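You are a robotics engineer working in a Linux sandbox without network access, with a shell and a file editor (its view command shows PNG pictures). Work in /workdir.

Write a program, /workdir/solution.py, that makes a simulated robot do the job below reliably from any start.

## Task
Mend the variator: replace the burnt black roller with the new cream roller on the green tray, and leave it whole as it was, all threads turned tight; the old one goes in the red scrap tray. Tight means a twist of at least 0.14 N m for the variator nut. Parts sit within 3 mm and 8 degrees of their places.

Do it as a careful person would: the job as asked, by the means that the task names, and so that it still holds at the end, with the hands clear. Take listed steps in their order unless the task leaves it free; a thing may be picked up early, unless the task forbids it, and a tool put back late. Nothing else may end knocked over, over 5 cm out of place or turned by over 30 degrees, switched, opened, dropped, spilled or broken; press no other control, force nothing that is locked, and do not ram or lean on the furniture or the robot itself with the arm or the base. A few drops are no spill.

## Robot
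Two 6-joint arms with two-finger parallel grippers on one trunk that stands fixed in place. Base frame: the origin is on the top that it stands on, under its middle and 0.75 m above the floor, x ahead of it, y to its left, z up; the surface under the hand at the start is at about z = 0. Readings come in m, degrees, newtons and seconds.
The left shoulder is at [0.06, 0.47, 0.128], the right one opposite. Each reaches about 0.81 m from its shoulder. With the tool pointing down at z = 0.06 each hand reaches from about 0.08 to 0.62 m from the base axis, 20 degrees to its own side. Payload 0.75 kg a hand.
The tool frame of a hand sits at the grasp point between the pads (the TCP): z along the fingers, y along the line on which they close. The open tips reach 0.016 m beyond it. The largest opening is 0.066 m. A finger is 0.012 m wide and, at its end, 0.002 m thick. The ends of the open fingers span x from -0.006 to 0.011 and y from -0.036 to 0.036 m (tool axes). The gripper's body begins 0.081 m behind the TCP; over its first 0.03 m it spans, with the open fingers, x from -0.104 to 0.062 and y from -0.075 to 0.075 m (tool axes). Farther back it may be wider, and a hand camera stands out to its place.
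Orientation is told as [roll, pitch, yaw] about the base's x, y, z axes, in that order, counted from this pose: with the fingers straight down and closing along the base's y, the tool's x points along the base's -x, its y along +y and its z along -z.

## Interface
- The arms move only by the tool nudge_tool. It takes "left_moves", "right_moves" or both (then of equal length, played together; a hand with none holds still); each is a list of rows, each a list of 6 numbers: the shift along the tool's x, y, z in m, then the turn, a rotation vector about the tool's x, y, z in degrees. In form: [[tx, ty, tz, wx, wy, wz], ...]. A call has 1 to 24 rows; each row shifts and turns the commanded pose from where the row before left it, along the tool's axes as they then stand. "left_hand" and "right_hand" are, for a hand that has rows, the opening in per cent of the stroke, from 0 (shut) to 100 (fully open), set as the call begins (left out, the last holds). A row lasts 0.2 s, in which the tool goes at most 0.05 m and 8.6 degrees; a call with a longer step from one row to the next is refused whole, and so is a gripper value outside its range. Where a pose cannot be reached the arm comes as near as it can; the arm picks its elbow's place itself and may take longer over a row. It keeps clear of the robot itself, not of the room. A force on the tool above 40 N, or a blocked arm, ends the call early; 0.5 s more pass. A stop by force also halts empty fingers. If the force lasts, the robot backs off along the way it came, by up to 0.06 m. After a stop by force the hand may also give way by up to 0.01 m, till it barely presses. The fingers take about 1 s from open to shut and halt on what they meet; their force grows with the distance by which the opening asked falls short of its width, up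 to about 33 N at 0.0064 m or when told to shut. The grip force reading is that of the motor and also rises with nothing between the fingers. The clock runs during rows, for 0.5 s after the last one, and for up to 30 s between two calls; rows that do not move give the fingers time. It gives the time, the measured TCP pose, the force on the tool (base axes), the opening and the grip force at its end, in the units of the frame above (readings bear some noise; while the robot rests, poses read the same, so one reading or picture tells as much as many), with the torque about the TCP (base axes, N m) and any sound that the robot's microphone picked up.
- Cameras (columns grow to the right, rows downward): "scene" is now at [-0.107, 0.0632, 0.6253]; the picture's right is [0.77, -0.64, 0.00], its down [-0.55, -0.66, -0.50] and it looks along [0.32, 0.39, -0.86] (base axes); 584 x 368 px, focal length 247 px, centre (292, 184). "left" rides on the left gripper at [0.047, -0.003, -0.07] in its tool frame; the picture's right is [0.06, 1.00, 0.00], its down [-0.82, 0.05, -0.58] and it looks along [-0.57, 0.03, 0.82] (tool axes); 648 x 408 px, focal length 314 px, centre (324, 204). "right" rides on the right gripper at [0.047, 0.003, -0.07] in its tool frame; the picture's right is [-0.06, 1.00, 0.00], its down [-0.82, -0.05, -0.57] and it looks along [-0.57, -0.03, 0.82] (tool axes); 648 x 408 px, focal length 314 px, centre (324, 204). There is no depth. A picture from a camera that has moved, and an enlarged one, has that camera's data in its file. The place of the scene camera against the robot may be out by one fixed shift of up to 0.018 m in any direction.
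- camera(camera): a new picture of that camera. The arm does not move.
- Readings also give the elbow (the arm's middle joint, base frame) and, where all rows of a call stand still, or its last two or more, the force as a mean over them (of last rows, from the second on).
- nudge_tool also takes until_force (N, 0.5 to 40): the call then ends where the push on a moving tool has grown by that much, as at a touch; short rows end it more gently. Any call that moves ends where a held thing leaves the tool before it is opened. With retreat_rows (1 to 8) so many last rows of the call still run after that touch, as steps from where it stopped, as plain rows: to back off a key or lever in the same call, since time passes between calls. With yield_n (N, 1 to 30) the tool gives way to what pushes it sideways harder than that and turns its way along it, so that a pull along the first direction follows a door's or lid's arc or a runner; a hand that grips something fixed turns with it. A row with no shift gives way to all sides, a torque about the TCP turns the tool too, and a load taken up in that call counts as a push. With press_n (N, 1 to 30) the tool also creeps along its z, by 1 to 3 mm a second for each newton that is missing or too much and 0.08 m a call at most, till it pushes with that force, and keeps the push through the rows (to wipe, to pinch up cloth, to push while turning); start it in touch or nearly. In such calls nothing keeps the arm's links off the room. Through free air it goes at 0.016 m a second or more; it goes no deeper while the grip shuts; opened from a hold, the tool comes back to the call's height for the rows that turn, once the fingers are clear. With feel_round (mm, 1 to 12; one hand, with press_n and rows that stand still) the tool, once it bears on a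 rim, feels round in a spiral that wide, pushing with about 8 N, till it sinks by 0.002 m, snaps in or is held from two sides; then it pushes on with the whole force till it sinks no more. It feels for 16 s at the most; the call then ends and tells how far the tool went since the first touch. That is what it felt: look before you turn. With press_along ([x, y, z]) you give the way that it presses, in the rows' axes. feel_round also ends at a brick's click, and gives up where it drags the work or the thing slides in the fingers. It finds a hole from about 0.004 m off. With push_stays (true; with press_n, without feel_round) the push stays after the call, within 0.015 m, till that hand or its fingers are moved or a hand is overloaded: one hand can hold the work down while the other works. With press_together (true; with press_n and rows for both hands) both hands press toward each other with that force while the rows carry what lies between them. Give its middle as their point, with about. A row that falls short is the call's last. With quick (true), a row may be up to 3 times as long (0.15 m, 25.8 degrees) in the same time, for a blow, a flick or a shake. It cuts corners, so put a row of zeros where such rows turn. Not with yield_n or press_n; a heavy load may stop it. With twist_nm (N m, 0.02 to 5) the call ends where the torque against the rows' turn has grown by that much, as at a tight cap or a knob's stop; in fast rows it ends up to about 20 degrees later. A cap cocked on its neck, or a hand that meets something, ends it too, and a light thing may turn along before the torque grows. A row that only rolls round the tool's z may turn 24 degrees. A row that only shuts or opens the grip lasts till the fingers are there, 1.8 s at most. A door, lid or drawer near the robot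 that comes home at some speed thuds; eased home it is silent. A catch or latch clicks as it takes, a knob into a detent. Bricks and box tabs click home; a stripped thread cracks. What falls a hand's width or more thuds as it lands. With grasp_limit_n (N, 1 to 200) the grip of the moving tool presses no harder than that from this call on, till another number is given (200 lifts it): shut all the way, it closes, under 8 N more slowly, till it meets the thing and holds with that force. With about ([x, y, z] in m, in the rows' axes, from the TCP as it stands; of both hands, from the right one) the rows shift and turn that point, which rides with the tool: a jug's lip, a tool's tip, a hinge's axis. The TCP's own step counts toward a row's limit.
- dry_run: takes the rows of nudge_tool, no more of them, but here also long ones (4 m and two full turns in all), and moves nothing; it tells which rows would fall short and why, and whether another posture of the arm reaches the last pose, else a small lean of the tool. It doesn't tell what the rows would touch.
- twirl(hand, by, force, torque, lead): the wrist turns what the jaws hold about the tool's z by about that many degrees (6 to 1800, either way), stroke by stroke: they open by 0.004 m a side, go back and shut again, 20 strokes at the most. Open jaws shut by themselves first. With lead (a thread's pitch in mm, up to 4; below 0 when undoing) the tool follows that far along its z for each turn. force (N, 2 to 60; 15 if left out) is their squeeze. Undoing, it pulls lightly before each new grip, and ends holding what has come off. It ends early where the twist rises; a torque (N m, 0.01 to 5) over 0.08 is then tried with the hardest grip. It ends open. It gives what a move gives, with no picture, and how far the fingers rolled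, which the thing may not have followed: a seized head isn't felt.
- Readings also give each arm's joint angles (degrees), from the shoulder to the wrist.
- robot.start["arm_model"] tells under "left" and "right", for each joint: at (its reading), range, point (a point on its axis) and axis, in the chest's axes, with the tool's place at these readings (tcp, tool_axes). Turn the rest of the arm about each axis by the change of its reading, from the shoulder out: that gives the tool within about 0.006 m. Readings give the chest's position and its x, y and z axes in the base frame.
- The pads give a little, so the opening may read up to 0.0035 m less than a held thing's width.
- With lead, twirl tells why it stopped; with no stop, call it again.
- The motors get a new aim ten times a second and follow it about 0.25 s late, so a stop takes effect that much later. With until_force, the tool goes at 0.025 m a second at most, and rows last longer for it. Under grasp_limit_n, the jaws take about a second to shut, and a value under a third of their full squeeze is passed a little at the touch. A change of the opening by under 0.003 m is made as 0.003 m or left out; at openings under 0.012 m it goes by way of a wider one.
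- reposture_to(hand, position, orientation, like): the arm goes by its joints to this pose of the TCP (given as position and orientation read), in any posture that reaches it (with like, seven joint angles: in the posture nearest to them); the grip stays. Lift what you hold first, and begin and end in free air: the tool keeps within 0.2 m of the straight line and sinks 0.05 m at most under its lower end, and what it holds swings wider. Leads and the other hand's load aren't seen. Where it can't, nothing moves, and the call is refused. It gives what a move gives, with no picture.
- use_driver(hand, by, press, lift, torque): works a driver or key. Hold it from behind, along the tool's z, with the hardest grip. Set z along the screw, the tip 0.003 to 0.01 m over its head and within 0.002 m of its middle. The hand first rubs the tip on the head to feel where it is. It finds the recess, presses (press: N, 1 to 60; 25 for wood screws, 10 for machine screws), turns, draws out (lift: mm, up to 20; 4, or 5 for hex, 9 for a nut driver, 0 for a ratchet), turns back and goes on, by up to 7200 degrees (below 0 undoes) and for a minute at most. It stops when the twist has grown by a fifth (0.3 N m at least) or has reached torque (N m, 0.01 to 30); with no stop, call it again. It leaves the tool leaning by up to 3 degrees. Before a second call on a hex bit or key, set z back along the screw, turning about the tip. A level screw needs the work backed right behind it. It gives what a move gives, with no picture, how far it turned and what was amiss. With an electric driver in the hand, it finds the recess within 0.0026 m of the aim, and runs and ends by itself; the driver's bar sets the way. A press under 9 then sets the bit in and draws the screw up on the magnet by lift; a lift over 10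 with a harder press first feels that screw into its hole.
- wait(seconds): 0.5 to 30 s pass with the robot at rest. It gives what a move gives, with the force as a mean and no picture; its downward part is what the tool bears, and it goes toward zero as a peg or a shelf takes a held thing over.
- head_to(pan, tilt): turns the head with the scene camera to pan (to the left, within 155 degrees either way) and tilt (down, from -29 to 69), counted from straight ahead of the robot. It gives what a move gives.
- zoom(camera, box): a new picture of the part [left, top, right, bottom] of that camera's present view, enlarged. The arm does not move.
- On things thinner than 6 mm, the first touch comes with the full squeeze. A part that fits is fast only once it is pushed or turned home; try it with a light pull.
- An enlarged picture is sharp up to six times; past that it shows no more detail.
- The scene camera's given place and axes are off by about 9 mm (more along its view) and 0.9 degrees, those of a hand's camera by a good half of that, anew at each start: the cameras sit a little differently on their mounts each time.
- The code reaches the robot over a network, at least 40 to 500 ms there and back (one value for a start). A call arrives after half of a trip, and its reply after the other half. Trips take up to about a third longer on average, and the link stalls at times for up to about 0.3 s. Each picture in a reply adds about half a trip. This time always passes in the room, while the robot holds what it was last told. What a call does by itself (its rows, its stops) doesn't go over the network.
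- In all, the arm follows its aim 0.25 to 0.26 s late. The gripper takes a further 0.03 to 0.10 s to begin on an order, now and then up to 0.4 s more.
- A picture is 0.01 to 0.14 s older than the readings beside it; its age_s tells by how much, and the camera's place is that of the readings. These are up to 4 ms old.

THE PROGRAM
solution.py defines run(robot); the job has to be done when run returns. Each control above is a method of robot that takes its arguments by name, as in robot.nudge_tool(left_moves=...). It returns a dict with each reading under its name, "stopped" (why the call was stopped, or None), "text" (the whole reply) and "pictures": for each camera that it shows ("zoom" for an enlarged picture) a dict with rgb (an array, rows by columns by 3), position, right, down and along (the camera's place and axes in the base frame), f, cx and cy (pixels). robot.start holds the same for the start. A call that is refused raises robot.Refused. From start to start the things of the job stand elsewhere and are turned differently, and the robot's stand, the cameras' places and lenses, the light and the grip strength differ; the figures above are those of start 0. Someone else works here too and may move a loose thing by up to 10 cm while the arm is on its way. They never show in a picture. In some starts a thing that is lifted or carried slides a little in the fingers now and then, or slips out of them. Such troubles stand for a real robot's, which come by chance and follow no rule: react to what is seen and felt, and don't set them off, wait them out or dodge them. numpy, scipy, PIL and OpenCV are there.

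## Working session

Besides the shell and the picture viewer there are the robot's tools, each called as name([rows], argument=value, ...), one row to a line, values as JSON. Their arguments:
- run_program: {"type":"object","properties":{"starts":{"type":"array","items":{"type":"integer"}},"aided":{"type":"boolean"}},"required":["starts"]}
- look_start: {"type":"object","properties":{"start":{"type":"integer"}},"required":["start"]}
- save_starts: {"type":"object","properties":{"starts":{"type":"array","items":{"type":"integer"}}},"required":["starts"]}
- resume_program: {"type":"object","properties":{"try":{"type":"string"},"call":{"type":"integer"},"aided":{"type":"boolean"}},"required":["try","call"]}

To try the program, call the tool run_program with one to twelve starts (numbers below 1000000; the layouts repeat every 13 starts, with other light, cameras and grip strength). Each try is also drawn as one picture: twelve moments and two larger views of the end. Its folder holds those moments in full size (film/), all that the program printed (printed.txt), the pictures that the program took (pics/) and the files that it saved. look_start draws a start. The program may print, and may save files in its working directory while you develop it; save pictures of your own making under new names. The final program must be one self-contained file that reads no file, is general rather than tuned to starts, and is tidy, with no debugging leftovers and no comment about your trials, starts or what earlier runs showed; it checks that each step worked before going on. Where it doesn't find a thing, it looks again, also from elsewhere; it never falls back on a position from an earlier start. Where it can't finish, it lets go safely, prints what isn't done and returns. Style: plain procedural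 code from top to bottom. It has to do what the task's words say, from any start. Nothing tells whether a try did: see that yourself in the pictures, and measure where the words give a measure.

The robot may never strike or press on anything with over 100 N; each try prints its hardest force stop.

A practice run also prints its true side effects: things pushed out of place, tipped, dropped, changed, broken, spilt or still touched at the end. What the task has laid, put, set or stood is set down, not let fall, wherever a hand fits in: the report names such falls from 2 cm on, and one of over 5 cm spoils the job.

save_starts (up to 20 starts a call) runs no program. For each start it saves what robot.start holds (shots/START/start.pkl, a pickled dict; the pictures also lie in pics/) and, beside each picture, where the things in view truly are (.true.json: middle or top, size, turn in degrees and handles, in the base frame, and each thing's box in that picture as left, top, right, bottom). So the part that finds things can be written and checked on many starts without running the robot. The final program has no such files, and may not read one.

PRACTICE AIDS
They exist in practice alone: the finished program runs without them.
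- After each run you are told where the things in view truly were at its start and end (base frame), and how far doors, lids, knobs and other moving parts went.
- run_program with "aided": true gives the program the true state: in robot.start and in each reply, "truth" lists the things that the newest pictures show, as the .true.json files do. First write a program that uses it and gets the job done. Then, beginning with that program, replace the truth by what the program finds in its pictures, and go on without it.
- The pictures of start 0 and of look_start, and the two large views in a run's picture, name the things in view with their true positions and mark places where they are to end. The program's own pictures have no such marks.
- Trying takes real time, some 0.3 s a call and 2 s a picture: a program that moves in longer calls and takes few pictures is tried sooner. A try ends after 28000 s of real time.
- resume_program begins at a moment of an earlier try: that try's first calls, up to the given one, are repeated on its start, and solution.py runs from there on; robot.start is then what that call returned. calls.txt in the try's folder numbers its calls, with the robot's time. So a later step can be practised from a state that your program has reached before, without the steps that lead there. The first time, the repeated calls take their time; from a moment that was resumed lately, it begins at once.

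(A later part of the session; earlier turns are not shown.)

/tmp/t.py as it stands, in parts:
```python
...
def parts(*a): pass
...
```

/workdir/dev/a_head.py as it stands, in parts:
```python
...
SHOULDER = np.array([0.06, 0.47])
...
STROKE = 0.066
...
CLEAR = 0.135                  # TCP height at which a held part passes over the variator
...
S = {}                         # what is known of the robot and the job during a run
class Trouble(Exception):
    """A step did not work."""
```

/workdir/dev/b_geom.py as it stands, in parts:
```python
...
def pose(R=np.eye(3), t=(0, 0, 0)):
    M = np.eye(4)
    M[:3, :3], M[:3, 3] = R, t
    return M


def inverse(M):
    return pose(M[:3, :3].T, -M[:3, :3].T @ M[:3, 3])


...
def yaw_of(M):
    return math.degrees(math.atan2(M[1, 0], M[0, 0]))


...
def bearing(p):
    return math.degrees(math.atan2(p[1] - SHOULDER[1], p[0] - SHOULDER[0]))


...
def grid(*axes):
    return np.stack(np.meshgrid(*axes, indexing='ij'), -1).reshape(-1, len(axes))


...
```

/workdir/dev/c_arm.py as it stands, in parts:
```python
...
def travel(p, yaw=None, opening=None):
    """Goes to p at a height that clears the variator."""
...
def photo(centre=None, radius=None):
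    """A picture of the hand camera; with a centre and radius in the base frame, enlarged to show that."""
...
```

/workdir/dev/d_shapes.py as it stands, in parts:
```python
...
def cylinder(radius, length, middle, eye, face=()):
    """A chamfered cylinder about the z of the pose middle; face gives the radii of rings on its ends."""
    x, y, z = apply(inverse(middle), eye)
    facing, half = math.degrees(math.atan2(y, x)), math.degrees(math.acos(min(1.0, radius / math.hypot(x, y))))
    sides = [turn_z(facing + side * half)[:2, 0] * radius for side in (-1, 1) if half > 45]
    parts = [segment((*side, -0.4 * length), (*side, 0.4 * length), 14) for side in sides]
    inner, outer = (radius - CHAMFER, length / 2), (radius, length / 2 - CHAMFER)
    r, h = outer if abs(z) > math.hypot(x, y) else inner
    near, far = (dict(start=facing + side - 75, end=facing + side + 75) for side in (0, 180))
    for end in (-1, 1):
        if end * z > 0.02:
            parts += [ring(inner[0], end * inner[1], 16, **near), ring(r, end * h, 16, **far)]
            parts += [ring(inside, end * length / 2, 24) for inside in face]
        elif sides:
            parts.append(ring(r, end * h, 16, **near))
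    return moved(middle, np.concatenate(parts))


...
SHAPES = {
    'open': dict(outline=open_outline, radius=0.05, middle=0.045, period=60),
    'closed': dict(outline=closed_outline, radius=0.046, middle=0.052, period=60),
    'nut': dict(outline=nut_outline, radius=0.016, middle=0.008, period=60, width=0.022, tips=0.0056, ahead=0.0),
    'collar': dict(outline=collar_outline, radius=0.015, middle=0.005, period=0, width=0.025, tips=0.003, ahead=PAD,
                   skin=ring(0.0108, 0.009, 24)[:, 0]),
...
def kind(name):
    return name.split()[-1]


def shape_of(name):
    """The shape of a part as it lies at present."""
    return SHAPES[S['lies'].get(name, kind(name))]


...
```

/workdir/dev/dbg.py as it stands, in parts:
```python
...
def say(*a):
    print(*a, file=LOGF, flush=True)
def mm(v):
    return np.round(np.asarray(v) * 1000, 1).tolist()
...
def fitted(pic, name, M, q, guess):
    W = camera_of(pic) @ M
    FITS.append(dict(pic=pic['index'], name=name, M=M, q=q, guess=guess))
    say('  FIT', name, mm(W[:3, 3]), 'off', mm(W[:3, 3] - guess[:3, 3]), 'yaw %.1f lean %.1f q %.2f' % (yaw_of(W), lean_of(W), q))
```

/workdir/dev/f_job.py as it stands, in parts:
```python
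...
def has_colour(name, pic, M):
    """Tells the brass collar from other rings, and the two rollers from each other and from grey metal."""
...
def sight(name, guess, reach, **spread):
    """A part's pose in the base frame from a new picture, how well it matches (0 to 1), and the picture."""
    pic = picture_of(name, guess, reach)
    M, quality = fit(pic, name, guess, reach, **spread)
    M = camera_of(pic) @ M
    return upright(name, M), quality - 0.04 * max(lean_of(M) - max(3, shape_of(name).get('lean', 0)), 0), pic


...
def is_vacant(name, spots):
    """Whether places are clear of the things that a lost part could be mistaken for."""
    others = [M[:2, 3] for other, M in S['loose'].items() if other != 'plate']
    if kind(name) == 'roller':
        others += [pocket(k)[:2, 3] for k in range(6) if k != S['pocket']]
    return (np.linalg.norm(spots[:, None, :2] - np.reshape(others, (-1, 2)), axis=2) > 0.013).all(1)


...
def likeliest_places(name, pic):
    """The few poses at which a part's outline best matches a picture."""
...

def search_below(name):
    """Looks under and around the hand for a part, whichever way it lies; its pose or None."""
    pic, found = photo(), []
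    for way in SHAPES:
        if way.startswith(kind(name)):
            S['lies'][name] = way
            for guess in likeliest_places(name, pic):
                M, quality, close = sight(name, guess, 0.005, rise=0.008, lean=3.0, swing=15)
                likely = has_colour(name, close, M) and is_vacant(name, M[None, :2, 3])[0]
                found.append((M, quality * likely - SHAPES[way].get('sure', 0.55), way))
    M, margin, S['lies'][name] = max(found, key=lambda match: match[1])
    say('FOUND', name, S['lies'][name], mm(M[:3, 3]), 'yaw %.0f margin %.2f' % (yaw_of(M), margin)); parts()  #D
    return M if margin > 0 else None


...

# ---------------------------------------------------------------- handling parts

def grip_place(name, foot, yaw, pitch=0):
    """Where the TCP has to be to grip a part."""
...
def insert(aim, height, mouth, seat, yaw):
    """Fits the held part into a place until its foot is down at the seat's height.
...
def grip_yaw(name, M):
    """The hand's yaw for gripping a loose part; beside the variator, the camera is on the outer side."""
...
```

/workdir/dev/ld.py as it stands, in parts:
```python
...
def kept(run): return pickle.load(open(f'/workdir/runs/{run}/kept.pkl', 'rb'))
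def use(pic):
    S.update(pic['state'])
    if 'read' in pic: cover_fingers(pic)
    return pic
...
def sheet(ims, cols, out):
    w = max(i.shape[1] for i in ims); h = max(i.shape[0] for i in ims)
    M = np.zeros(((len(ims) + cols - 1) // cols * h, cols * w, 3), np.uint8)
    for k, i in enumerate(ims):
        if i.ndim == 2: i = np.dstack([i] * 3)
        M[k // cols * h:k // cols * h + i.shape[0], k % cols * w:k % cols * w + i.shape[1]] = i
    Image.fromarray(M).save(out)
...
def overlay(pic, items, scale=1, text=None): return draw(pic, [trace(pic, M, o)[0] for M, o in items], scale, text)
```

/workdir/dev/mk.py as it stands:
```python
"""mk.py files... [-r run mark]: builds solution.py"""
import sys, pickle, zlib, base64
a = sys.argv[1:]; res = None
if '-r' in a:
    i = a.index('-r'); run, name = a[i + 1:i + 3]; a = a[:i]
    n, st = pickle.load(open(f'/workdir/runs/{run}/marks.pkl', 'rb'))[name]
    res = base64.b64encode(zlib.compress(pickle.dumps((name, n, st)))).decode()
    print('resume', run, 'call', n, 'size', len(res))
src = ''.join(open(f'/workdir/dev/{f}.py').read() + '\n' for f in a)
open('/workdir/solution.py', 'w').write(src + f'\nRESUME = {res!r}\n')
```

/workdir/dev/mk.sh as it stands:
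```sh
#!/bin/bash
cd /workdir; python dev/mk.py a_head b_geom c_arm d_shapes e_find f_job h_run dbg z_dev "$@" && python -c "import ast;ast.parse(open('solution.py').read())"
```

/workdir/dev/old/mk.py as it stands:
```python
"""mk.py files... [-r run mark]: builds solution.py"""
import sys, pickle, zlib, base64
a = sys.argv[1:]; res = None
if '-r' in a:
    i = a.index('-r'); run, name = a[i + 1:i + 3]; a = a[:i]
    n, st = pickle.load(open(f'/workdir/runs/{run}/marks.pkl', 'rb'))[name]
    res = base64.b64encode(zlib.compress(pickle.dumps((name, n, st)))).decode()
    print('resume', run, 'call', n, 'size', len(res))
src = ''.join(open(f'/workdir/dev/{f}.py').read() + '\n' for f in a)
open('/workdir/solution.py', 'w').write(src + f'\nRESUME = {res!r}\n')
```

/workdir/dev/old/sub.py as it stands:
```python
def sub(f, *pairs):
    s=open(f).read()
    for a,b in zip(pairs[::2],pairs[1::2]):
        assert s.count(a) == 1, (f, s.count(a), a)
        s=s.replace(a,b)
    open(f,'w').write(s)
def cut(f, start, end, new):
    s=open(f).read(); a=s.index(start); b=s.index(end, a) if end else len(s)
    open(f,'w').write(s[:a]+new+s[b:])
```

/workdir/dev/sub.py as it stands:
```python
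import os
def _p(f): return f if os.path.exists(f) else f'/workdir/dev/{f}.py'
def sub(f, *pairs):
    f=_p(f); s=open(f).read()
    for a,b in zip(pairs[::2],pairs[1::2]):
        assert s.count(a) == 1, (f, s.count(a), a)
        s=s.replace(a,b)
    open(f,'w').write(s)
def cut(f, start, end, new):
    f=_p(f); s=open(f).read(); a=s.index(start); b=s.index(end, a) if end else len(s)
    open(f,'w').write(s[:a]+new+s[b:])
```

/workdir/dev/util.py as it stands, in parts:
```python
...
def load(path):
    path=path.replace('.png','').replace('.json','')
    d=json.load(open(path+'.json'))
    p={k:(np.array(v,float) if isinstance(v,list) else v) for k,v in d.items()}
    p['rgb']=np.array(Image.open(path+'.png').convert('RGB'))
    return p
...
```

```bash
cd /workdir; grep -v "PIC\|CANDID" runs/036_start45/log.txt | sed -n '1,/MARK put on the ramp/p' | grep -v "q 0.[0-3]" | cut -c1-230 | head -120
```

```text
  AFRESH
MARK fit the new roller 265
  AFRESH
  #267 t=351.7 at [236.2, 268.8, 81.5] slack [1.5, -1.1, 2.8] yaw 42.2/-0.0 lean 0.4 F [-0.9, -0.4, 0.0] Tz 0.03 w 0.0081 0.1
  #268 t=354.8 at [235.1, 270.6, 132.2] slack [2.6, -2.9, 8.8] yaw 42.2/0.1 lean 1.4 F [1.1, -0.6, -2.5] Tz 0.02 w 0.0081 0.0
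  #269 t=357.2 at [235.5, 270.1, 134.7] slack [2.2, -2.4, 6.3] yaw -108.7/0.1 lean 1.3 F [-0.2, -0.4, -1.3] Tz -0.05 w 0.0081 0.1
  #270 t=358.8 at [230.7, 268.2, 170.5] slack [2.9, -2.3, 9.5] yaw -139.6/0.4 lean 1.6 F [-0.1, -1.2, -2.5] Tz 0.03 w 0.0655 0.1
  FIT new roller [238.7, 268.6, 21.8] off [-4.0, -1.6, -11.2] yaw 132.3 lean 1.2 q 0.56
  FIT new roller [225.8, 256.1, 26.2] off [-0.9, -2.1, -6.8] yaw 43.2 lean 0.3 q 0.65
  FIT new roller [251.3, 247.3, 30.2] off [-1.4, -0.9, -2.8] yaw 12.5 lean 3.5 q 0.58
FOUND new roller roller aslant [252.0, 247.4, 30.2] yaw 12 margin 0.10
   TRUTH pulley [265.0, 294.0, 45.0] -81.0 0; cream roller [270.0, 259.0, 40.0] -81.0 90; cream roller [231.0, 307.0, 40.0] 159.0 90; cream roller [251.0, 252.0, 42.0] 48.0 41; ramp plate [102.0, 187.0, 7.0] -121.0 0; nut [143.0, 
  AFRESH
  #282 t=370.2 at [231.5, 267.9, 173.8] slack [2.1, -2.0, 6.2] yaw -17.9/-0.5 lean 1.1 F [-0.2, -0.4, -1.0] Tz 0.0 w 0.0655 0.0
  #283 t=371.7 at [250.8, 247.7, 134.2] slack [1.2, -0.3, 0.8] yaw 12.5/-0.3 lean 0.4 F [0.1, 0.2, 1.4] Tz 0.0 w 0.0314 0.1
  #284 t=372.6 at [250.7, 247.7, 125.1] slack [1.3, -0.3, -0.1] yaw 12.5/-0.2 lean 0.4 F [-0.2, 0.0, 1.8] Tz 0.02 w 0.0314 0.2
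  FIT new roller [249.4, 246.2, 29.4] off [-2.6, -1.1, -0.8] yaw 12.8 lean 3.7 q 0.76
  #286 t=374.9 at [250.9, 247.6, 75.9] slack [2.7, -0.5, 0.6] yaw 12.8/-0.3 lean 0.2 F [-0.6, -0.3, 0.7] Tz 0.02 w 0.0255 0.1
  FIT new roller [248.9, 245.7, 28.9] off [-1.2, -0.6, -0.5] yaw 12.8 lean 3.6 q 0.74
  #288 t=376.5 at [253.3, 246.5, 67.1] slack [1.7, -0.1, 0.7] yaw 12.8/-0.1 lean 0.2 F [0.2, -0.3, 1.5] Tz 0.03 w 0.0255 0.3
  #289 t=377.4 at [253.3, 246.5, 63.2] slack [1.6, -0.0, 0.3] yaw 12.8/-0.1 lean 0.2 F [0.3, -0.1, 2.1] Tz -0.01 w 0.0255 0.0
  #290 t=378.3 at [253.3, 246.7, 60.9] slack [1.4, -0.1, 0.3] yaw 12.8/-0.1 lean 0.2 F [1.1, -0.1, 1.7] Tz 0.0 w 0.0255 0.0
  #291 t=379.2 at [253.8, 246.1, 59.0] slack [0.8, 0.4, 0.2] yaw 12.8/-0.1 lean 0.0 F [-0.1, -2.7, 3.8] Tz -0.02 w 0.0252 0.1
  #292 t=381.2 at [253.4, 246.5, 58.6] slack [1.2, -0.0, 0.6] yaw 12.8/-0.1 lean 0.0 F [-0.6, -0.5, 5.6] Tz 0.01 w 0.0185 32.7
   TRUTH pulley [265.0, 294.0, 45.0] -81.0 0; cream roller [270.0, 259.0, 40.0] -81.0 90; cream roller [231.0, 307.0, 40.0] 159.0 90; cream roller [251.0, 252.0, 42.0] 47.0 41; ramp plate [102.0, 187.0, 7.0] -121.0 0; nut [143.0, 
  #293 t=383.3 at [251.3, 249.7, 80.0] slack [3.3, -3.2, 10.1] yaw 12.8/-0.1 lean 1.5 F [0.6, -1.3, -3.7] Tz 0.0 w 0.0185 33.3
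  FIT new roller [245.9, 249.7, 51.0] off [-1.3, 0.3, 0.7] yaw 13.7 lean 4.5 q 0.71
IN HAND new roller [3.8, 0.2, 29.7] -> [4.5, 0.1, 29.9] lean 3.7
   TRUTH pulley [265.0, 294.0, 45.0] -81.0 0; cream roller [270.0, 259.0, 40.0] -81.0 90; cream roller [298.0, 282.0, 40.0] -21.0 89; cream roller [231.0, 307.0, 40.0] 159.0 90; cream roller [248.0, 256.0, 64.0] 46.0 40; ramp plat
  #295 t=387.1 at [41.4, 260.4, 67.1] slack [-1.4, -0.4, 3.0] yaw 0.0/0.3 lean 0.5 F [-0.9, -2.1, -0.3] Tz 0.0 w 0.0185 32.5
  #296 t=389.1 at [42.1, 262.9, 67.8] slack [-2.1, -2.9, 2.3] yaw 0.0/-0.5 lean 44.8 F [1.6, 1.0, -0.2] Tz 0.0 w 0.0185 33.1
  #297 t=390.6 at [39.9, 260.7, 54.3] slack [0.1, -0.7, 0.6] yaw 0.0/0.2 lean 45.0 F [0.1, -0.7, 2.1] Tz 0.06 w 0.0185 33.0
  #298 t=391.7 at [39.7, 260.1, 47.8] slack [0.4, -0.6, -0.0] yaw 0.0/-0.1 lean 44.9 F [-0.9, -0.2, 1.4] Tz 0.06 w 0.0185 33.4
  #299 t=392.6 at [39.8, 259.4, 44.1] slack [0.5, 0.1, -0.2] yaw 0.0/-0.2 lean 44.9 F [-0.8, -0.7, 1.6] Tz 0.09 w 0.0185 32.7
  #300 t=393.4 at [39.6, 259.5, 41.4] slack [0.8, 0.4, 0.4] yaw 0.0/-0.1 lean 44.9 F [0.0, -0.2, 1.1] Tz 0.06 w 0.0185 33.3
  #301 t=394.4 at [40.3, 259.8, 40.3] slack [0.3, 0.4, 0.1] yaw 0.0/-0.1 lean 44.9 F [-1.2, 0.4, 2.6] Tz 0.06 w 0.0185 32.9
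  #302 t=395.3 at [40.2, 260.0, 38.9] slack [0.4, 0.2, 0.0] yaw 0.0/-0.1 lean 44.9 F [-1.5, -0.9, 2.5] Tz 0.04 w 0.0185 33.6
  #303 t=396.2 at [40.5, 260.1, 37.9] slack [0.1, 0.1, -0.5] yaw 0.0/-0.3 lean 44.9 F [-0.6, -0.9, 3.1] Tz 0.03 w 0.0185 33.4
  #304 t=397.1 at [40.2, 260.2, 35.8] slack [0.4, -0.0, 0.1] yaw 0.0/-0.2 lean 44.9 F [-0.7, 0.0, 1.7] Tz 0.05 w 0.0185 33.0
  #305 t=398.0 at [40.1, 260.1, 34.2] slack [0.6, 0.1, 0.2] yaw 0.0/-0.4 lean 44.8 F [-0.1, 0.4, 1.2] Tz 0.05 w 0.0185 33.1
  #306 t=398.9 at [40.1, 260.3, 32.7] slack [0.6, -0.1, 0.2] yaw 0.0/-0.4 lean 44.8 F [-0.3, -1.1, 2.0] Tz 0.1 w 0.0185 33.1
  #307 t=399.8 at [39.9, 260.0, 31.3] slack [0.8, 0.2, 0.1] yaw 0.0/-0.3 lean 44.9 F [0.0, 0.7, 2.0] Tz 0.06 w 0.0185 32.7
  #308 t=400.8 at [40.5, 260.1, 29.8] slack [0.1, 0.1, 0.1] yaw 0.0/-0.3 lean 44.9 F [-1.0, 1.1, 1.6] Tz 0.09 w 0.0185 32.9
  #309 t=401.6 at [40.3, 260.1, 28.2] slack [0.3, 0.1, 0.2] yaw 0.0/-0.3 lean 44.9 F [-0.7, 0.5, 2.0] Tz 0.06 w 0.0185 33.2
  #310 t=402.5 at [40.5, 260.2, 26.7] slack [0.1, -0.0, 0.2] yaw 0.0/-0.4 lean 44.8 F [-1.3, 0.2, 0.4] Tz 0.06 w 0.0185 32.7
  #311 t=403.5 at [40.4, 260.4, 24.5] slack [0.3, -0.2, 0.9] yaw 0.0/-0.2 lean 44.9 F [-0.5, -0.4, 1.3] Tz 0.04 w 0.0185 33.6
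  #312 t=404.4 at [40.3, 260.3, 23.1] slack [0.3, -0.1, 0.8] yaw 0.0/-0.4 lean 44.8 F [-1.0, 0.7, 2.3] Tz 0.11 w 0.0185 32.9
  #313 t=405.3 at [40.3, 260.2, 21.7] slack [0.3, -0.0, 0.7] yaw 0.0/-0.4 lean 44.9 F [-1.2, -0.2, 1.3] Tz 0.07 w 0.0185 33.2
  #314 t=406.2 at [40.4, 260.1, 20.5] slack [0.3, 0.1, 0.4] yaw 0.0/-0.4 lean 45.0 F [0.0, 1.5, 7.0] Tz 0.05 w 0.0185 32.9
   TRUTH pulley [265.0, 294.0, 45.0] -81.0 0; cream roller [270.0, 259.0, 40.0] -81.0 90; cream roller [298.0, 282.0, 40.0] -21.0 89; cream roller [231.0, 307.0, 40.0] 159.0 90; cream roller [64.0, 269.0, 10.0] 87.0 89; ramp plate
  #315 t=407.9 at [40.4, 260.1, 19.8] slack [0.3, 0.1, 1.1] yaw 0.0/0.1 lean 45.0 F [1.4, 0.2, 0.6] Tz 0.0 w 0.0307 0.1
  #316 t=410.4 at [42.7, 262.8, 59.9] slack [-2.1, -2.6, 5.9] yaw 0.0/-0.8 lean 45.6 F [0.0, -0.1, -2.6] Tz -0.05 w 0.0307 0.0
  #317 t=412.3 at [40.7, 260.1, 62.4] slack [-0.1, 0.1, 3.4] yaw 0.0/-0.3 lean 1.2 F [0.3, -3.0, 0.1] Tz -0.04 w 0.0307 0.0
  #318 t=413.6 at [41.9, 263.3, 127.6] slack [-1.3, -3.1, 7.4] yaw 0.0/-0.0 lean 1.4 F [0.1, -0.8, -1.2] Tz 0.0 w 0.0307 0.0
  #319 t=416.1 at [40.8, 262.2, 129.6] slack [-0.2, -2.0, 5.4] yaw -155.3/0.4 lean 1.1 F [-0.3, -1.0, 0.2] Tz 0.0 w 0.0307 0.0
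  #320 t=417.6 at [57.8, 261.3, 171.9] slack [0.5, -1.0, 8.1] yaw -180.5/-0.0 lean 1.3 F [-0.1, -0.3, -2.2] Tz 0.0 w 0.0655 0.0
  FIT new roller [59.6, 258.6, 1.4] off [-0.2, -0.7, 1.4] yaw 92.6 lean 0.2 q 0.82
  FIT new roller [-51.1, 303.8, 5.5] off [7.1, 0.5, 5.5] yaw 0.3 lean 8.7 q 0.66
FOUND new roller roller aslant [-52.9, 303.2, 5.4] yaw 0 margin 0.18
   TRUTH pulley [265.0, 294.0, 45.0] -81.0 0; cream roller [64.0, 269.0, 10.0] 89.0 90; ramp plate [102.0, 187.0, 7.0] -121.0 0; nut [143.0, 278.0, 7.0] -41.0 0;
  #331 t=428.4 at [58.4, 261.5, 174.6] slack [-0.1, -1.2, 5.4] yaw 3.9/-0.4 lean 1.1 F [0.5, -0.2, -0.5] Tz 0.02 w 0.0655 0.1
  #332 t=430.2 at [-52.5, 302.2, 133.6] slack [-0.4, 1.0, 1.4] yaw 0.3/0.1 lean 0.3 F [0.2, -0.3, 1.0] Tz -0.03 w 0.0314 0.1
  #333 t=431.3 at [-52.6, 303.4, 75.9] slack [-0.3, -0.2, -0.9] yaw 0.3/-0.1 lean 0.3 F [-0.3, 0.3, 1.5] Tz 0.04 w 0.0314 0.1
TROUBLE fit the new roller the new roller is not where it was
   TRUTH pulley [265.0, 294.0, 45.0] -81.0 0; cream roller [64.0, 269.0, 10.0] 89.0 90; ramp plate [102.0, 187.0, 7.0] -121.0 0; nut [143.0, 278.0, 7.0] -41.0 0;
MARK fit the new roller!0 336
  #337 t=434.2 at [-52.3, 303.0, 74.5] slack [-0.6, 0.2, 0.5] yaw 0.3/-0.1 lean 0.2 F [-0.5, 0.1, 1.9] Tz -0.02 w 0.0396 0.0
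  #338 t=437.7 at [-50.1, 305.9, 133.8] slack [-2.8, -2.7, 7.2] yaw 0.3/-0.1 lean 1.1 F [0.4, -1.0, -2.2] Tz -0.02 w 0.0396 0.1
  #339 t=440.4 at [-50.3, 306.0, 135.5] slack [-2.6, -2.8, 5.5] yaw -184.1/0.2 lean 1.1 F [0.0, 0.3, -2.1] Tz -0.02 w 0.0396 0.0
  #340 t=441.9 at [-50.8, 304.0, 171.5] slack [-2.1, -0.8, 8.5] yaw -214.1/-0.0 lean 0.9 F [-0.3, 0.6, -1.6] Tz 0.01 w 0.0655 0.0
  FIT new roller [-67.0, 308.0, -0.7] off [-0.2, -0.0, -0.7] yaw 2.2 lean 3.3 q 0.43
FOUND new roller roller [-67.0, 307.4, -0.7] yaw 2 margin -0.23
   TRUTH pulley [265.0, 294.0, 45.0] -81.0 0; cream roller [270.0, 259.0, 40.0] -81.0 90; cream roller [298.0, 282.0, 40.0] -21.0 89; cream roller [259.0, 329.0, 40.0] 99.0 89; cream roller [231.0, 307.0, 40.0] 159.0 90; cream rol
  #351 t=452.2 at [-51.4, 304.6, 173.6] slack [-1.5, -1.4, 6.4] yaw -64.1/-0.2 lean 0.9 F [0.8, 1.5, -1.8] Tz 0.02 w 0.0655 0.1
  #352 t=453.7 at [-51.1, 304.4, 173.8] slack [-1.8, -1.2, 6.2] yaw -34.1/-0.7 lean 0.9 F [-0.5, -0.1, -1.2] Tz 0.01 w 0.0655 0.0
  FIT new roller [55.7, 265.5, 3.1] off [-1.2, 1.1, 3.1] yaw 93.2 lean 1.1 q 0.67
  FIT new roller [-84.4, 234.6, -0.7] off [0.7, 0.2, -0.7] yaw 93.4 lean 2.3 q 0.43
FOUND new roller roller [55.5, 265.6, 3.1] yaw 93 margin 0.02
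   TRUTH pulley [265.0, 294.0, 45.0] -81.0 0; cream roller [270.0, 259.0, 40.0] -81.0 90; cream roller [298.0, 282.0, 40.0] -21.0 89; cream roller [292.0, 317.0, 40.0] 39.0 90; cream roller [259.0, 329.0, 40.0] 99.0 89; cream roll
  AFRESH
  #364 t=463.9 at [-51.5, 305.2, 174.8] slack [-1.4, -2.0, 5.2] yaw -89.6/0.7 lean 1.0 F [0.5, -0.3, -1.0] Tz -0.01 w 0.0655 0.1
  #365 t=465.7 at [53.5, 266.5, 134.2] slack [2.0, -0.9, 0.8] yaw -86.8/0.0 lean 0.1 F [0.2, 0.2, 2.0] Tz 0.01 w 0.0266 0.0
  #366 t=466.8 at [53.2, 264.8, 75.0] slack [2.3, 0.8, 0.0] yaw -86.8/-0.2 lean 0.4 F [0.0, 0.4, 1.8] Tz -0.02 w 0.0266 0.0
  FIT new roller [57.8, 259.1, 0.2] off [2.2, -6.4, -3.0] yaw 92.3 lean 0.0 q 0.73
  #368 t=468.8 at [55.9, 256.8, 46.2] slack [2.0, -1.2, 0.5] yaw -87.7/-0.0 lean 0.5 F [0.3, -0.7, 1.5] Tz 0.03 w 0.0266 0.1
  FIT new roller [57.7, 258.9, 0.5] off [-0.1, -0.2, 0.3] yaw 92.2 lean 0.2 q 0.85
  #370 t=470.4 at [58.5, 255.7, 38.0] slack [0.6, -1.0, 0.1] yaw -87.7/0.1 lean 0.5 F [-1.1, -1.4, 1.2] Tz 0.03 w 0.0266 0.0
  #371 t=471.3 at [58.5, 255.0, 34.1] slack [0.2, -0.4, -0.5] yaw -87.7/-0.0 lean 0.5 F [0.2, -0.7, 1.6] Tz -0.01 w 0.0266 0.0
  #372 t=472.2 at [58.2, 254.9, 31.7] slack [0.0, -0.1, -0.7] yaw -87.7/0.1 lean 0.5 F [1.0, -1.2, 2.8] Tz -0.01 w 0.0266 0.2
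  #373 t=473.1 at [57.8, 254.8, 29.5] slack [0.1, 0.4, -0.5] yaw -87.7/0.1 lean 0.4 F [0.0, -0.9, 1.8] Tz 0.01 w 0.0266 0.1
  #374 t=475.0 at [58.0, 256.0, 28.2] slack [-0.1, -0.8, 0.8] yaw -87.7/0.1 lean 0.4 F [-0.8, -2.6, 3.7] Tz 0.01 w 0.0137 33.2
   TRUTH pulley [265.0, 294.0, 45.0] -81.0 0; cream roller [270.0, 259.0, 40.0] -81.0 90; cream roller [298.0, 282.0, 40.0] -21.0 89; cream roller [292.0, 317.0, 40.0] 39.0 90; cream roller [259.0, 329.0, 40.0] 99.0 89; cream roll
  #375 t=477.0 at [57.8, 260.3, 52.0] slack [0.1, -5.1, 6.9] yaw -87.7/-0.0 lean 1.3 F [-0.1, -0.2, -2.9] Tz -0.01 w 0.0137 32.6
  FIT new roller [57.6, 263.5, 23.7] off [0.1, -0.1, -0.7] yaw 92.7 lean 0.3 q 0.75
IN HAND new roller [2.9, -0.2, 27.7] -> [2.1, 0.1, 28.7] lean 1.3
   TRUTH pulley [265.0, 294.0, 45.0] -81.0 0; cream roller [270.0, 259.0, 40.0] -81.0 90; cream roller [298.0, 282.0, 40.0] -21.0 89; cream roller [292.0, 317.0, 40.0] 39.0 90; cream roller [259.0, 329.0, 40.0] 99.0 89; cream roll
  #377 t=481.5 at [230.8, 268.8, 93.5] slack [4.3, -3.3, 3.5] yaw 42.2/-0.5 lean 1.0 F [-1.3, 1.7, -1.0] Tz 0.0 w 0.0137 33.0
  FIT open [262.3, 290.0, -0.2] off [0.6, 0.2, -0.2] yaw -17.8 lean 0.1 q 0.76
  #379 t=483.1 at [236.1, 266.4, 84.7] slack [1.3, 0.8, -0.0] yaw 42.2/-0.1 lean 0.2 F [0.4, -0.9, 1.8] Tz -0.01 w 0.0137 33.6
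  FIT new roller [233.9, 265.1, 56.3] off [-0.4, 0.1, 0.3] yaw -137.4 lean 0.3 q 0.79
IN HAND new roller [2.1, 0.1, 28.7] -> [2.5, 0.1, 28.5] lean 0.1
   TRUTH pulley [265.0, 294.0, 45.0] -81.0 0; cream roller [270.0, 259.0, 40.0] -81.0 90; cream roller [298.0, 282.0, 40.0] -21.0 89; cream roller [292.0, 317.0, 40.0] 39.0 90; cream roller [259.0, 329.0, 40.0] 99.0 89; cream roll
  FIT open [262.1, 289.4, 0.0] off [-0.3, -0.6, 0.0] yaw -17.9 lean 0.1 q 0.73
  #382 t=485.0 at [237.3, 267.2, 77.5] slack [0.8, 0.3, 0.0] yaw 42.2/-0.0 lean 0.3 F [0.1, -0.2, 2.2] Tz -0.02 w 0.0137 33.1
  #383 t=485.9 at [236.8, 267.4, 73.4] slack [1.2, -0.0, 0.6] yaw 42.2/-0.1 lean 0.4 F [-0.3, 0.6, 3.3] Tz -0.01 w 0.0137 33.0
  #384 t=486.8 at [236.8, 267.7, 71.7] slack [1.5, -0.6, 0.3] yaw 42.2/-0.0 lean 0.3 F [-0.5, -0.5, 0.8] Tz 0.02 w 0.0137 33.2
  #385 t=487.7 at [237.5, 267.5, 70.3] slack [1.1, -0.9, 0.5] yaw 42.2/-0.1 lean 0.4 F [-0.4, 0.1, 1.7] Tz 0.02 w 0.0137 33.4
  #386 t=488.6 at [237.4, 267.7, 69.5] slack [1.2, -1.1, 0.3] yaw 42.2/-0.1 lean 0.3 F [0.2, 0.0, 1.7] Tz 0.02 w 0.0137 33.3
  #387 t=489.5 at [237.3, 267.5, 69.1] slack [1.3, -0.9, -0.3] yaw 42.2/-0.1 lean 0.3 F [0.4, -0.2, 1.9] Tz 0.0 w 0.0137 32.7
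  #388 t=490.5 at [237.3, 267.4, 68.0] slack [1.3, -0.8, -0.2] yaw 42.2/-0.1 lean 0.3 F [-0.6, -0.4, 1.8] Tz -0.03 w 0.0137 32.6
  #389 t=491.4 at [237.5, 267.0, 66.7] slack [1.1, -0.4, 0.1] yaw 42.2/-0.1 lean 0.2 F [0.2, -1.4, 0.9] Tz 0.02 w 0.0137 33.3
  #390 t=492.3 at [237.5, 267.0, 66.4] slack [1.1, -0.4, -0.6] yaw 42.2/-0.1 lean 0.2 F [0.3, -1.5, 1.8] Tz -0.01 w 0.0137 32.5
  #391 t=493.2 at [237.8, 267.0, 64.8] slack [0.8, -0.4, -0.0] yaw 42.2/-0.1 lean 0.3 F [0.2, 0.2, 1.4] Tz -0.01 w 0.0137 33.3
  #392 t=494.2 at [237.7, 267.2, 63.4] slack [0.9, -0.6, -0.8] yaw 42.2/-0.1 lean 0.3 F [-0.7, -0.3, 1.4] Tz 0.0 w 0.0137 32.8
  #393 t=495.1 at [237.9, 266.8, 61.1] slack [0.7, -0.2, -0.5] yaw 42.2/-0.1 lean 0.3 F [0.2, -0.2, 1.5] Tz -0.01 w 0.0137 33.5
  #394 t=496.0 at [238.0, 266.8, 60.1] slack [0.6, -0.2, -0.1] yaw 42.2/-0.1 lean 0.3 F [-0.4, 0.1, 2.0] Tz -0.01 w 0.0137 32.8
  #395 t=496.9 at [238.2, 266.7, 58.0] slack [0.4, -0.1, 0.5] yaw 42.2/-0.1 lean 0.3 F [-0.1, -0.6, 1.4] Tz 0.01 w 0.0137 33.0
  #396 t=497.8 at [238.2, 266.6, 57.7] slack [0.4, -0.0, -0.7] yaw 42.2/-0.1 lean 0.3 F [-0.3, 1.3, 10.0] Tz -0.03 w 0.0137 33.2
FOOT new roller [0.9, -0.2, -0.8]
   TRUTH pulley [265.0, 294.0, 45.0] -81.0 0; cream roller [270.0, 259.0, 40.0] -81.0 90; cream roller [298.0, 282.0, 40.0] -21.0 89; cream roller [292.0, 317.0, 40.0] 39.0 90; cream roller [259.0, 329.0, 40.0] 99.0 89; cream roll
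```

```bash
cd /workdir; cat > dev/showfit.py <<'E'
# python dev/showfit.py RUN minq name [first pic] [last pic]
exec(open('/workdir/dev/ld.py').read())
run=sys.argv[1]; K=kept(run); F=pickle.load(open(f'/workdir/runs/{run}/fits.pkl','rb'))
S['nut sizes']=[0.987]
ims=[]
for f in F:
    if f['q']>=float(sys.argv[2]) and sys.argv[3] in f['name'] and int(sys.argv[4])<=f['pic']<=int(sys.argv[5]):
        p=use(K[f['pic']]); sh=SHAPES[f.get('way',f['name'].split()[-1])]
        ims.append(overlay(p,[(f['M'],sh['outline'](inverse(f['M'])[:3,3]))],0.65,'%d %s %.2f'%(f['pic'],f.get('way',''),f['q'])))
sheet(ims[:12],3,'/tmp/s.png'); print(len(ims))
E
python - <<'E'
import sys; sys.path.insert(0,'/workdir/dev')
from sub import *
sub('dbg',"name=name, M=M, q=q, guess=guess))","name=name, M=M, q=q, guess=guess, way=S['lies'].get(name, kind(name))))")
E
grep -n -B3 "FIT new roller \[-51.1" runs/036_start45/log.txt; python dev/showfit.py 036_start45 0.4 roller 12 28
```

```text
103-  FIT new roller [71.6, 256.7, -2.1] off [-0.2, -0.6, -2.1] yaw -0.0 lean 0.9 q 0.11
104-  CANDIDATE roller aslant [-58.2, 303.3, 0.0] 0 0.32
105-  PIC 20 #328
106:  FIT new roller [-51.1, 303.8, 5.5] off [7.1, 0.5, 5.5] yaw 0.3 lean 8.7 q 0.66
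4
```

View /tmp/s.png

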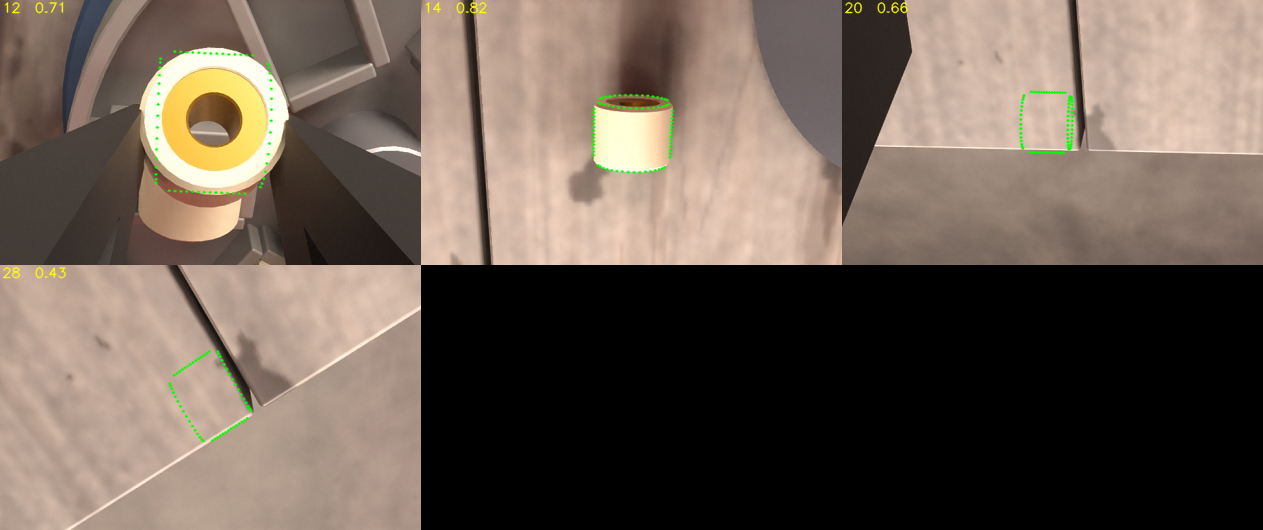

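```bash
cd /workdir; python - <<'E'
import sys; sys.path.insert(0,'dev')
from sub import *
sub('d_shapes',"""        if end * z > 0.02:
""","""        if end * z > 0.2 * math.hypot(x, y):
""")
cut('f_job','def search_below(name):','\n\n# ---------------------------------------------------------------- handling','''def judge(name, guess, reach):
    """By how much a match for a lost part is better than it needs to be, and its pose."""
    M, quality, pic = sight(name, guess, reach, rise=0.008, lean=3.0, swing=15)
    likely = has_colour(name, pic, M) and is_vacant(name, M[None, :2, 3])[0]
    return quality * likely - shape_of(name).get('sure', 0.55), M


def search_below(name):
    """Looks under and around the hand for a part, whichever way it lies, then checks the best matches from above."""
    pic, found = photo(), []
    for way in SHAPES:
        if way.startswith(kind(name)):
            S['lies'][name] = way
            found += [(*judge(name, guess, 0.005), way) for guess in likeliest_places(name, pic)]
    for margin, M, way in sorted(found, key=lambda match: -match[0])[:3]:
        say('MATCH', name, way, mm(M[:3, 3]), 'yaw %.0f margin %.2f' % (yaw_of(M), margin))  #D
        if margin > -0.05:
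            S['lies'][name] = way
            travel((*M[:2, 3], CLEAR + 0.01), grip_yaw(name, M))
            margin, M = judge(name, M, 0.01)
            say('FOUND', name, way, mm(M[:3, 3]), 'yaw %.0f margin %.2f' % (yaw_of(M), margin)); parts()  #D
            if margin > 0:
                return M
    return None


def search(name):
    """Finds a lost part: from above the place where it was last known, then from all over the bench."""
    last = S['lost'][name][:2, 3]
    places = grid([0.05, 0.15, 0.25, 0.35], [0.13, 0.25, 0.37, 0.49])
    places = places[np.linalg.norm(places - SHOULDER, axis=1) > 0.17]
    places = [last, last, *places[np.argsort(np.linalg.norm(places - last, axis=1))]]
    for k, place in enumerate(places):
        travel((*place, 0.18), bearing(place) + (-90, 90)[k % 2], STROKE)
        M = search_below(name)
        if M is not None:
            S['turned'][name] = S['turned'].get(name, 0) + yaw_of(M) - yaw_of(S['lost'].pop(name))
            S['loose'][name] = M
            return
    raise Trouble(f'the {name} is nowhere to be seen')
''')
E
dev/mk.sh -r 035_start46 'fit the new roller!0'; cat dev/tro.py
```

```text
resume 035_start46 call 265 size 138892
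import sys,re,glob
for d in sorted(sum((glob.glob(f'/workdir/runs/{a}*') for a in sys.argv[1:]),[])):
    try: L=open(d+'/log.txt').read().split('\n')
    except FileNotFoundError: continue
    prev=None; print('==',d.split('/')[-1], 'GAVE UP' if 'GAVE UP' in L else 'CRASH' if any('Traceback' in l for l in L) else '')
    last=''
    for a,b in zip(L,L[1:]):
        if a.startswith('  #'): last=a
        if a.startswith('DROP'): print('  ',a)
        if a.startswith('TROUBLE'):
            k='ramp plate' if 'plate' in a else 'nut' if 'nut' in a else 'burnt black roller' if 'old' in a or 'burnt' in a else 'collar' if 'collar' in a else 'cream roller'
            o=(a[8:], re.findall(k+r' (\[[^;]*);',b)[-1:])
            if o!=prev: print('  ',*o, 'hand', re.findall(r'at (\[[^]]*\])',last))
            prev=o
```

resume_program(try="035_start46", call=265, aided=true)

```text
start 46: the program ran to its end; ended at 803 s after 349 calls; force stops 0; side effects: none; picture: runs/037_start46/film.png
truly, at the start (base frame, m): variator pulley on its stand middle [0.3, 0.346, 0.045], turned -86.0 degrees; cream roller middle [0.225, 0.081, 0.014], turned -166.0 degrees; ramp plate middle [0.3, 0.346, 0.057], turned -86.0 degrees; variator nut middle [0.3, 0.346, 0.08], turned -86.0 degrees; scrap top [0.363, 0.151, 0.004], turned -88.0 degrees; clutch pressure plate middle [0.49, -0.328, 0.017], turned -80.0 degrees; cardboard scrap middle [0.53, -0.541, 0.001], turned -90.0 degrees; blue flat screwdriver middle [0.545, -0.361, 0.009], turned 93.0 degrees; worn brake shoe middle [0.475, -0.31, 0.013], turned 38.0 degrees; green wire middle [0.461, 0.581, 0.078]; emery stick middle [0.394, -0.27, 0.003], turned 8.0 degrees; gear lever middle [0.629,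 -0.365, 0.026], turned -88.0 degrees; primary gear middle [0.666, -0.446, 0.059], turned -12.0 degrees; starter motor middle [0.661, -0.363, 0.036], turned -117.0 degrees; clutch plate middle [0.618, -0.29, 0.039], turned -72.0 degrees; float bowl middle [0.425, -0.187, 0.018], turned -120.0 degrees
truly, at the end (base frame, m): variator pulley on its stand middle [0.3, 0.346, 0.045], turned -86.0 degrees; cream roller middle [0.303, 0.311, 0.04], turned -86.0 degrees; cream roller middle [0.332, 0.331, 0.04], turned -26.0 degrees; ramp plate middle [0.3, 0.346, 0.057], turned -85.0 degrees; variator nut middle [0.3, 0.346, 0.08], turned 170.0 degrees; burnt black roller middle [0.373, 0.153, 0.014], turned 0.0 degrees; scrap top [0.363, 0.151, 0.004], turned -88.0 degrees; clutch pressure plate middle [0.49, -0.328, 0.017], turned -80.0 degrees; cardboard scrap middle [0.53, -0.541, 0.001], turned -90.0 degrees; blue flat screwdriver middle [0.545, -0.361, 0.009], turned 93.0 degrees; worn brake shoe middle [0.475, -0.31, 0.013], turned 38.0 degrees; green wire middle [0.461, 0.581, 0.078]; emery stick middle [0.394, -0.27, 0.003], turned 8.0 degrees; gear lever middle [0.629, -0.365, 0.026], turned -88.0 degrees; primary gear middle [0.666, -0.446, 0.059], turned -12.0 degrees; starter motor middle [0.661, -0.363, 0.036], turned -117.0 degrees
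truly, parts that move: choke lever turns from 0 (shut) to 45 (open) degrees: -0 at the start, -0 to -0 on the way, -0 at the end; fuel tap lever turns from 0 (shut) to 90 (open) degrees: 0 at the start, 0 to 0 on the way, 0 at the end
DONE
```

```bash
cd /workdir; mkdir -p dev/old/v37; cp dev/[a-i]_*.py dev/old/v37/; python dev/mk.py a_head b_geom c_arm d_shapes e_find f_job h_run dbg z_dev x10
```

```text
(no output)
```

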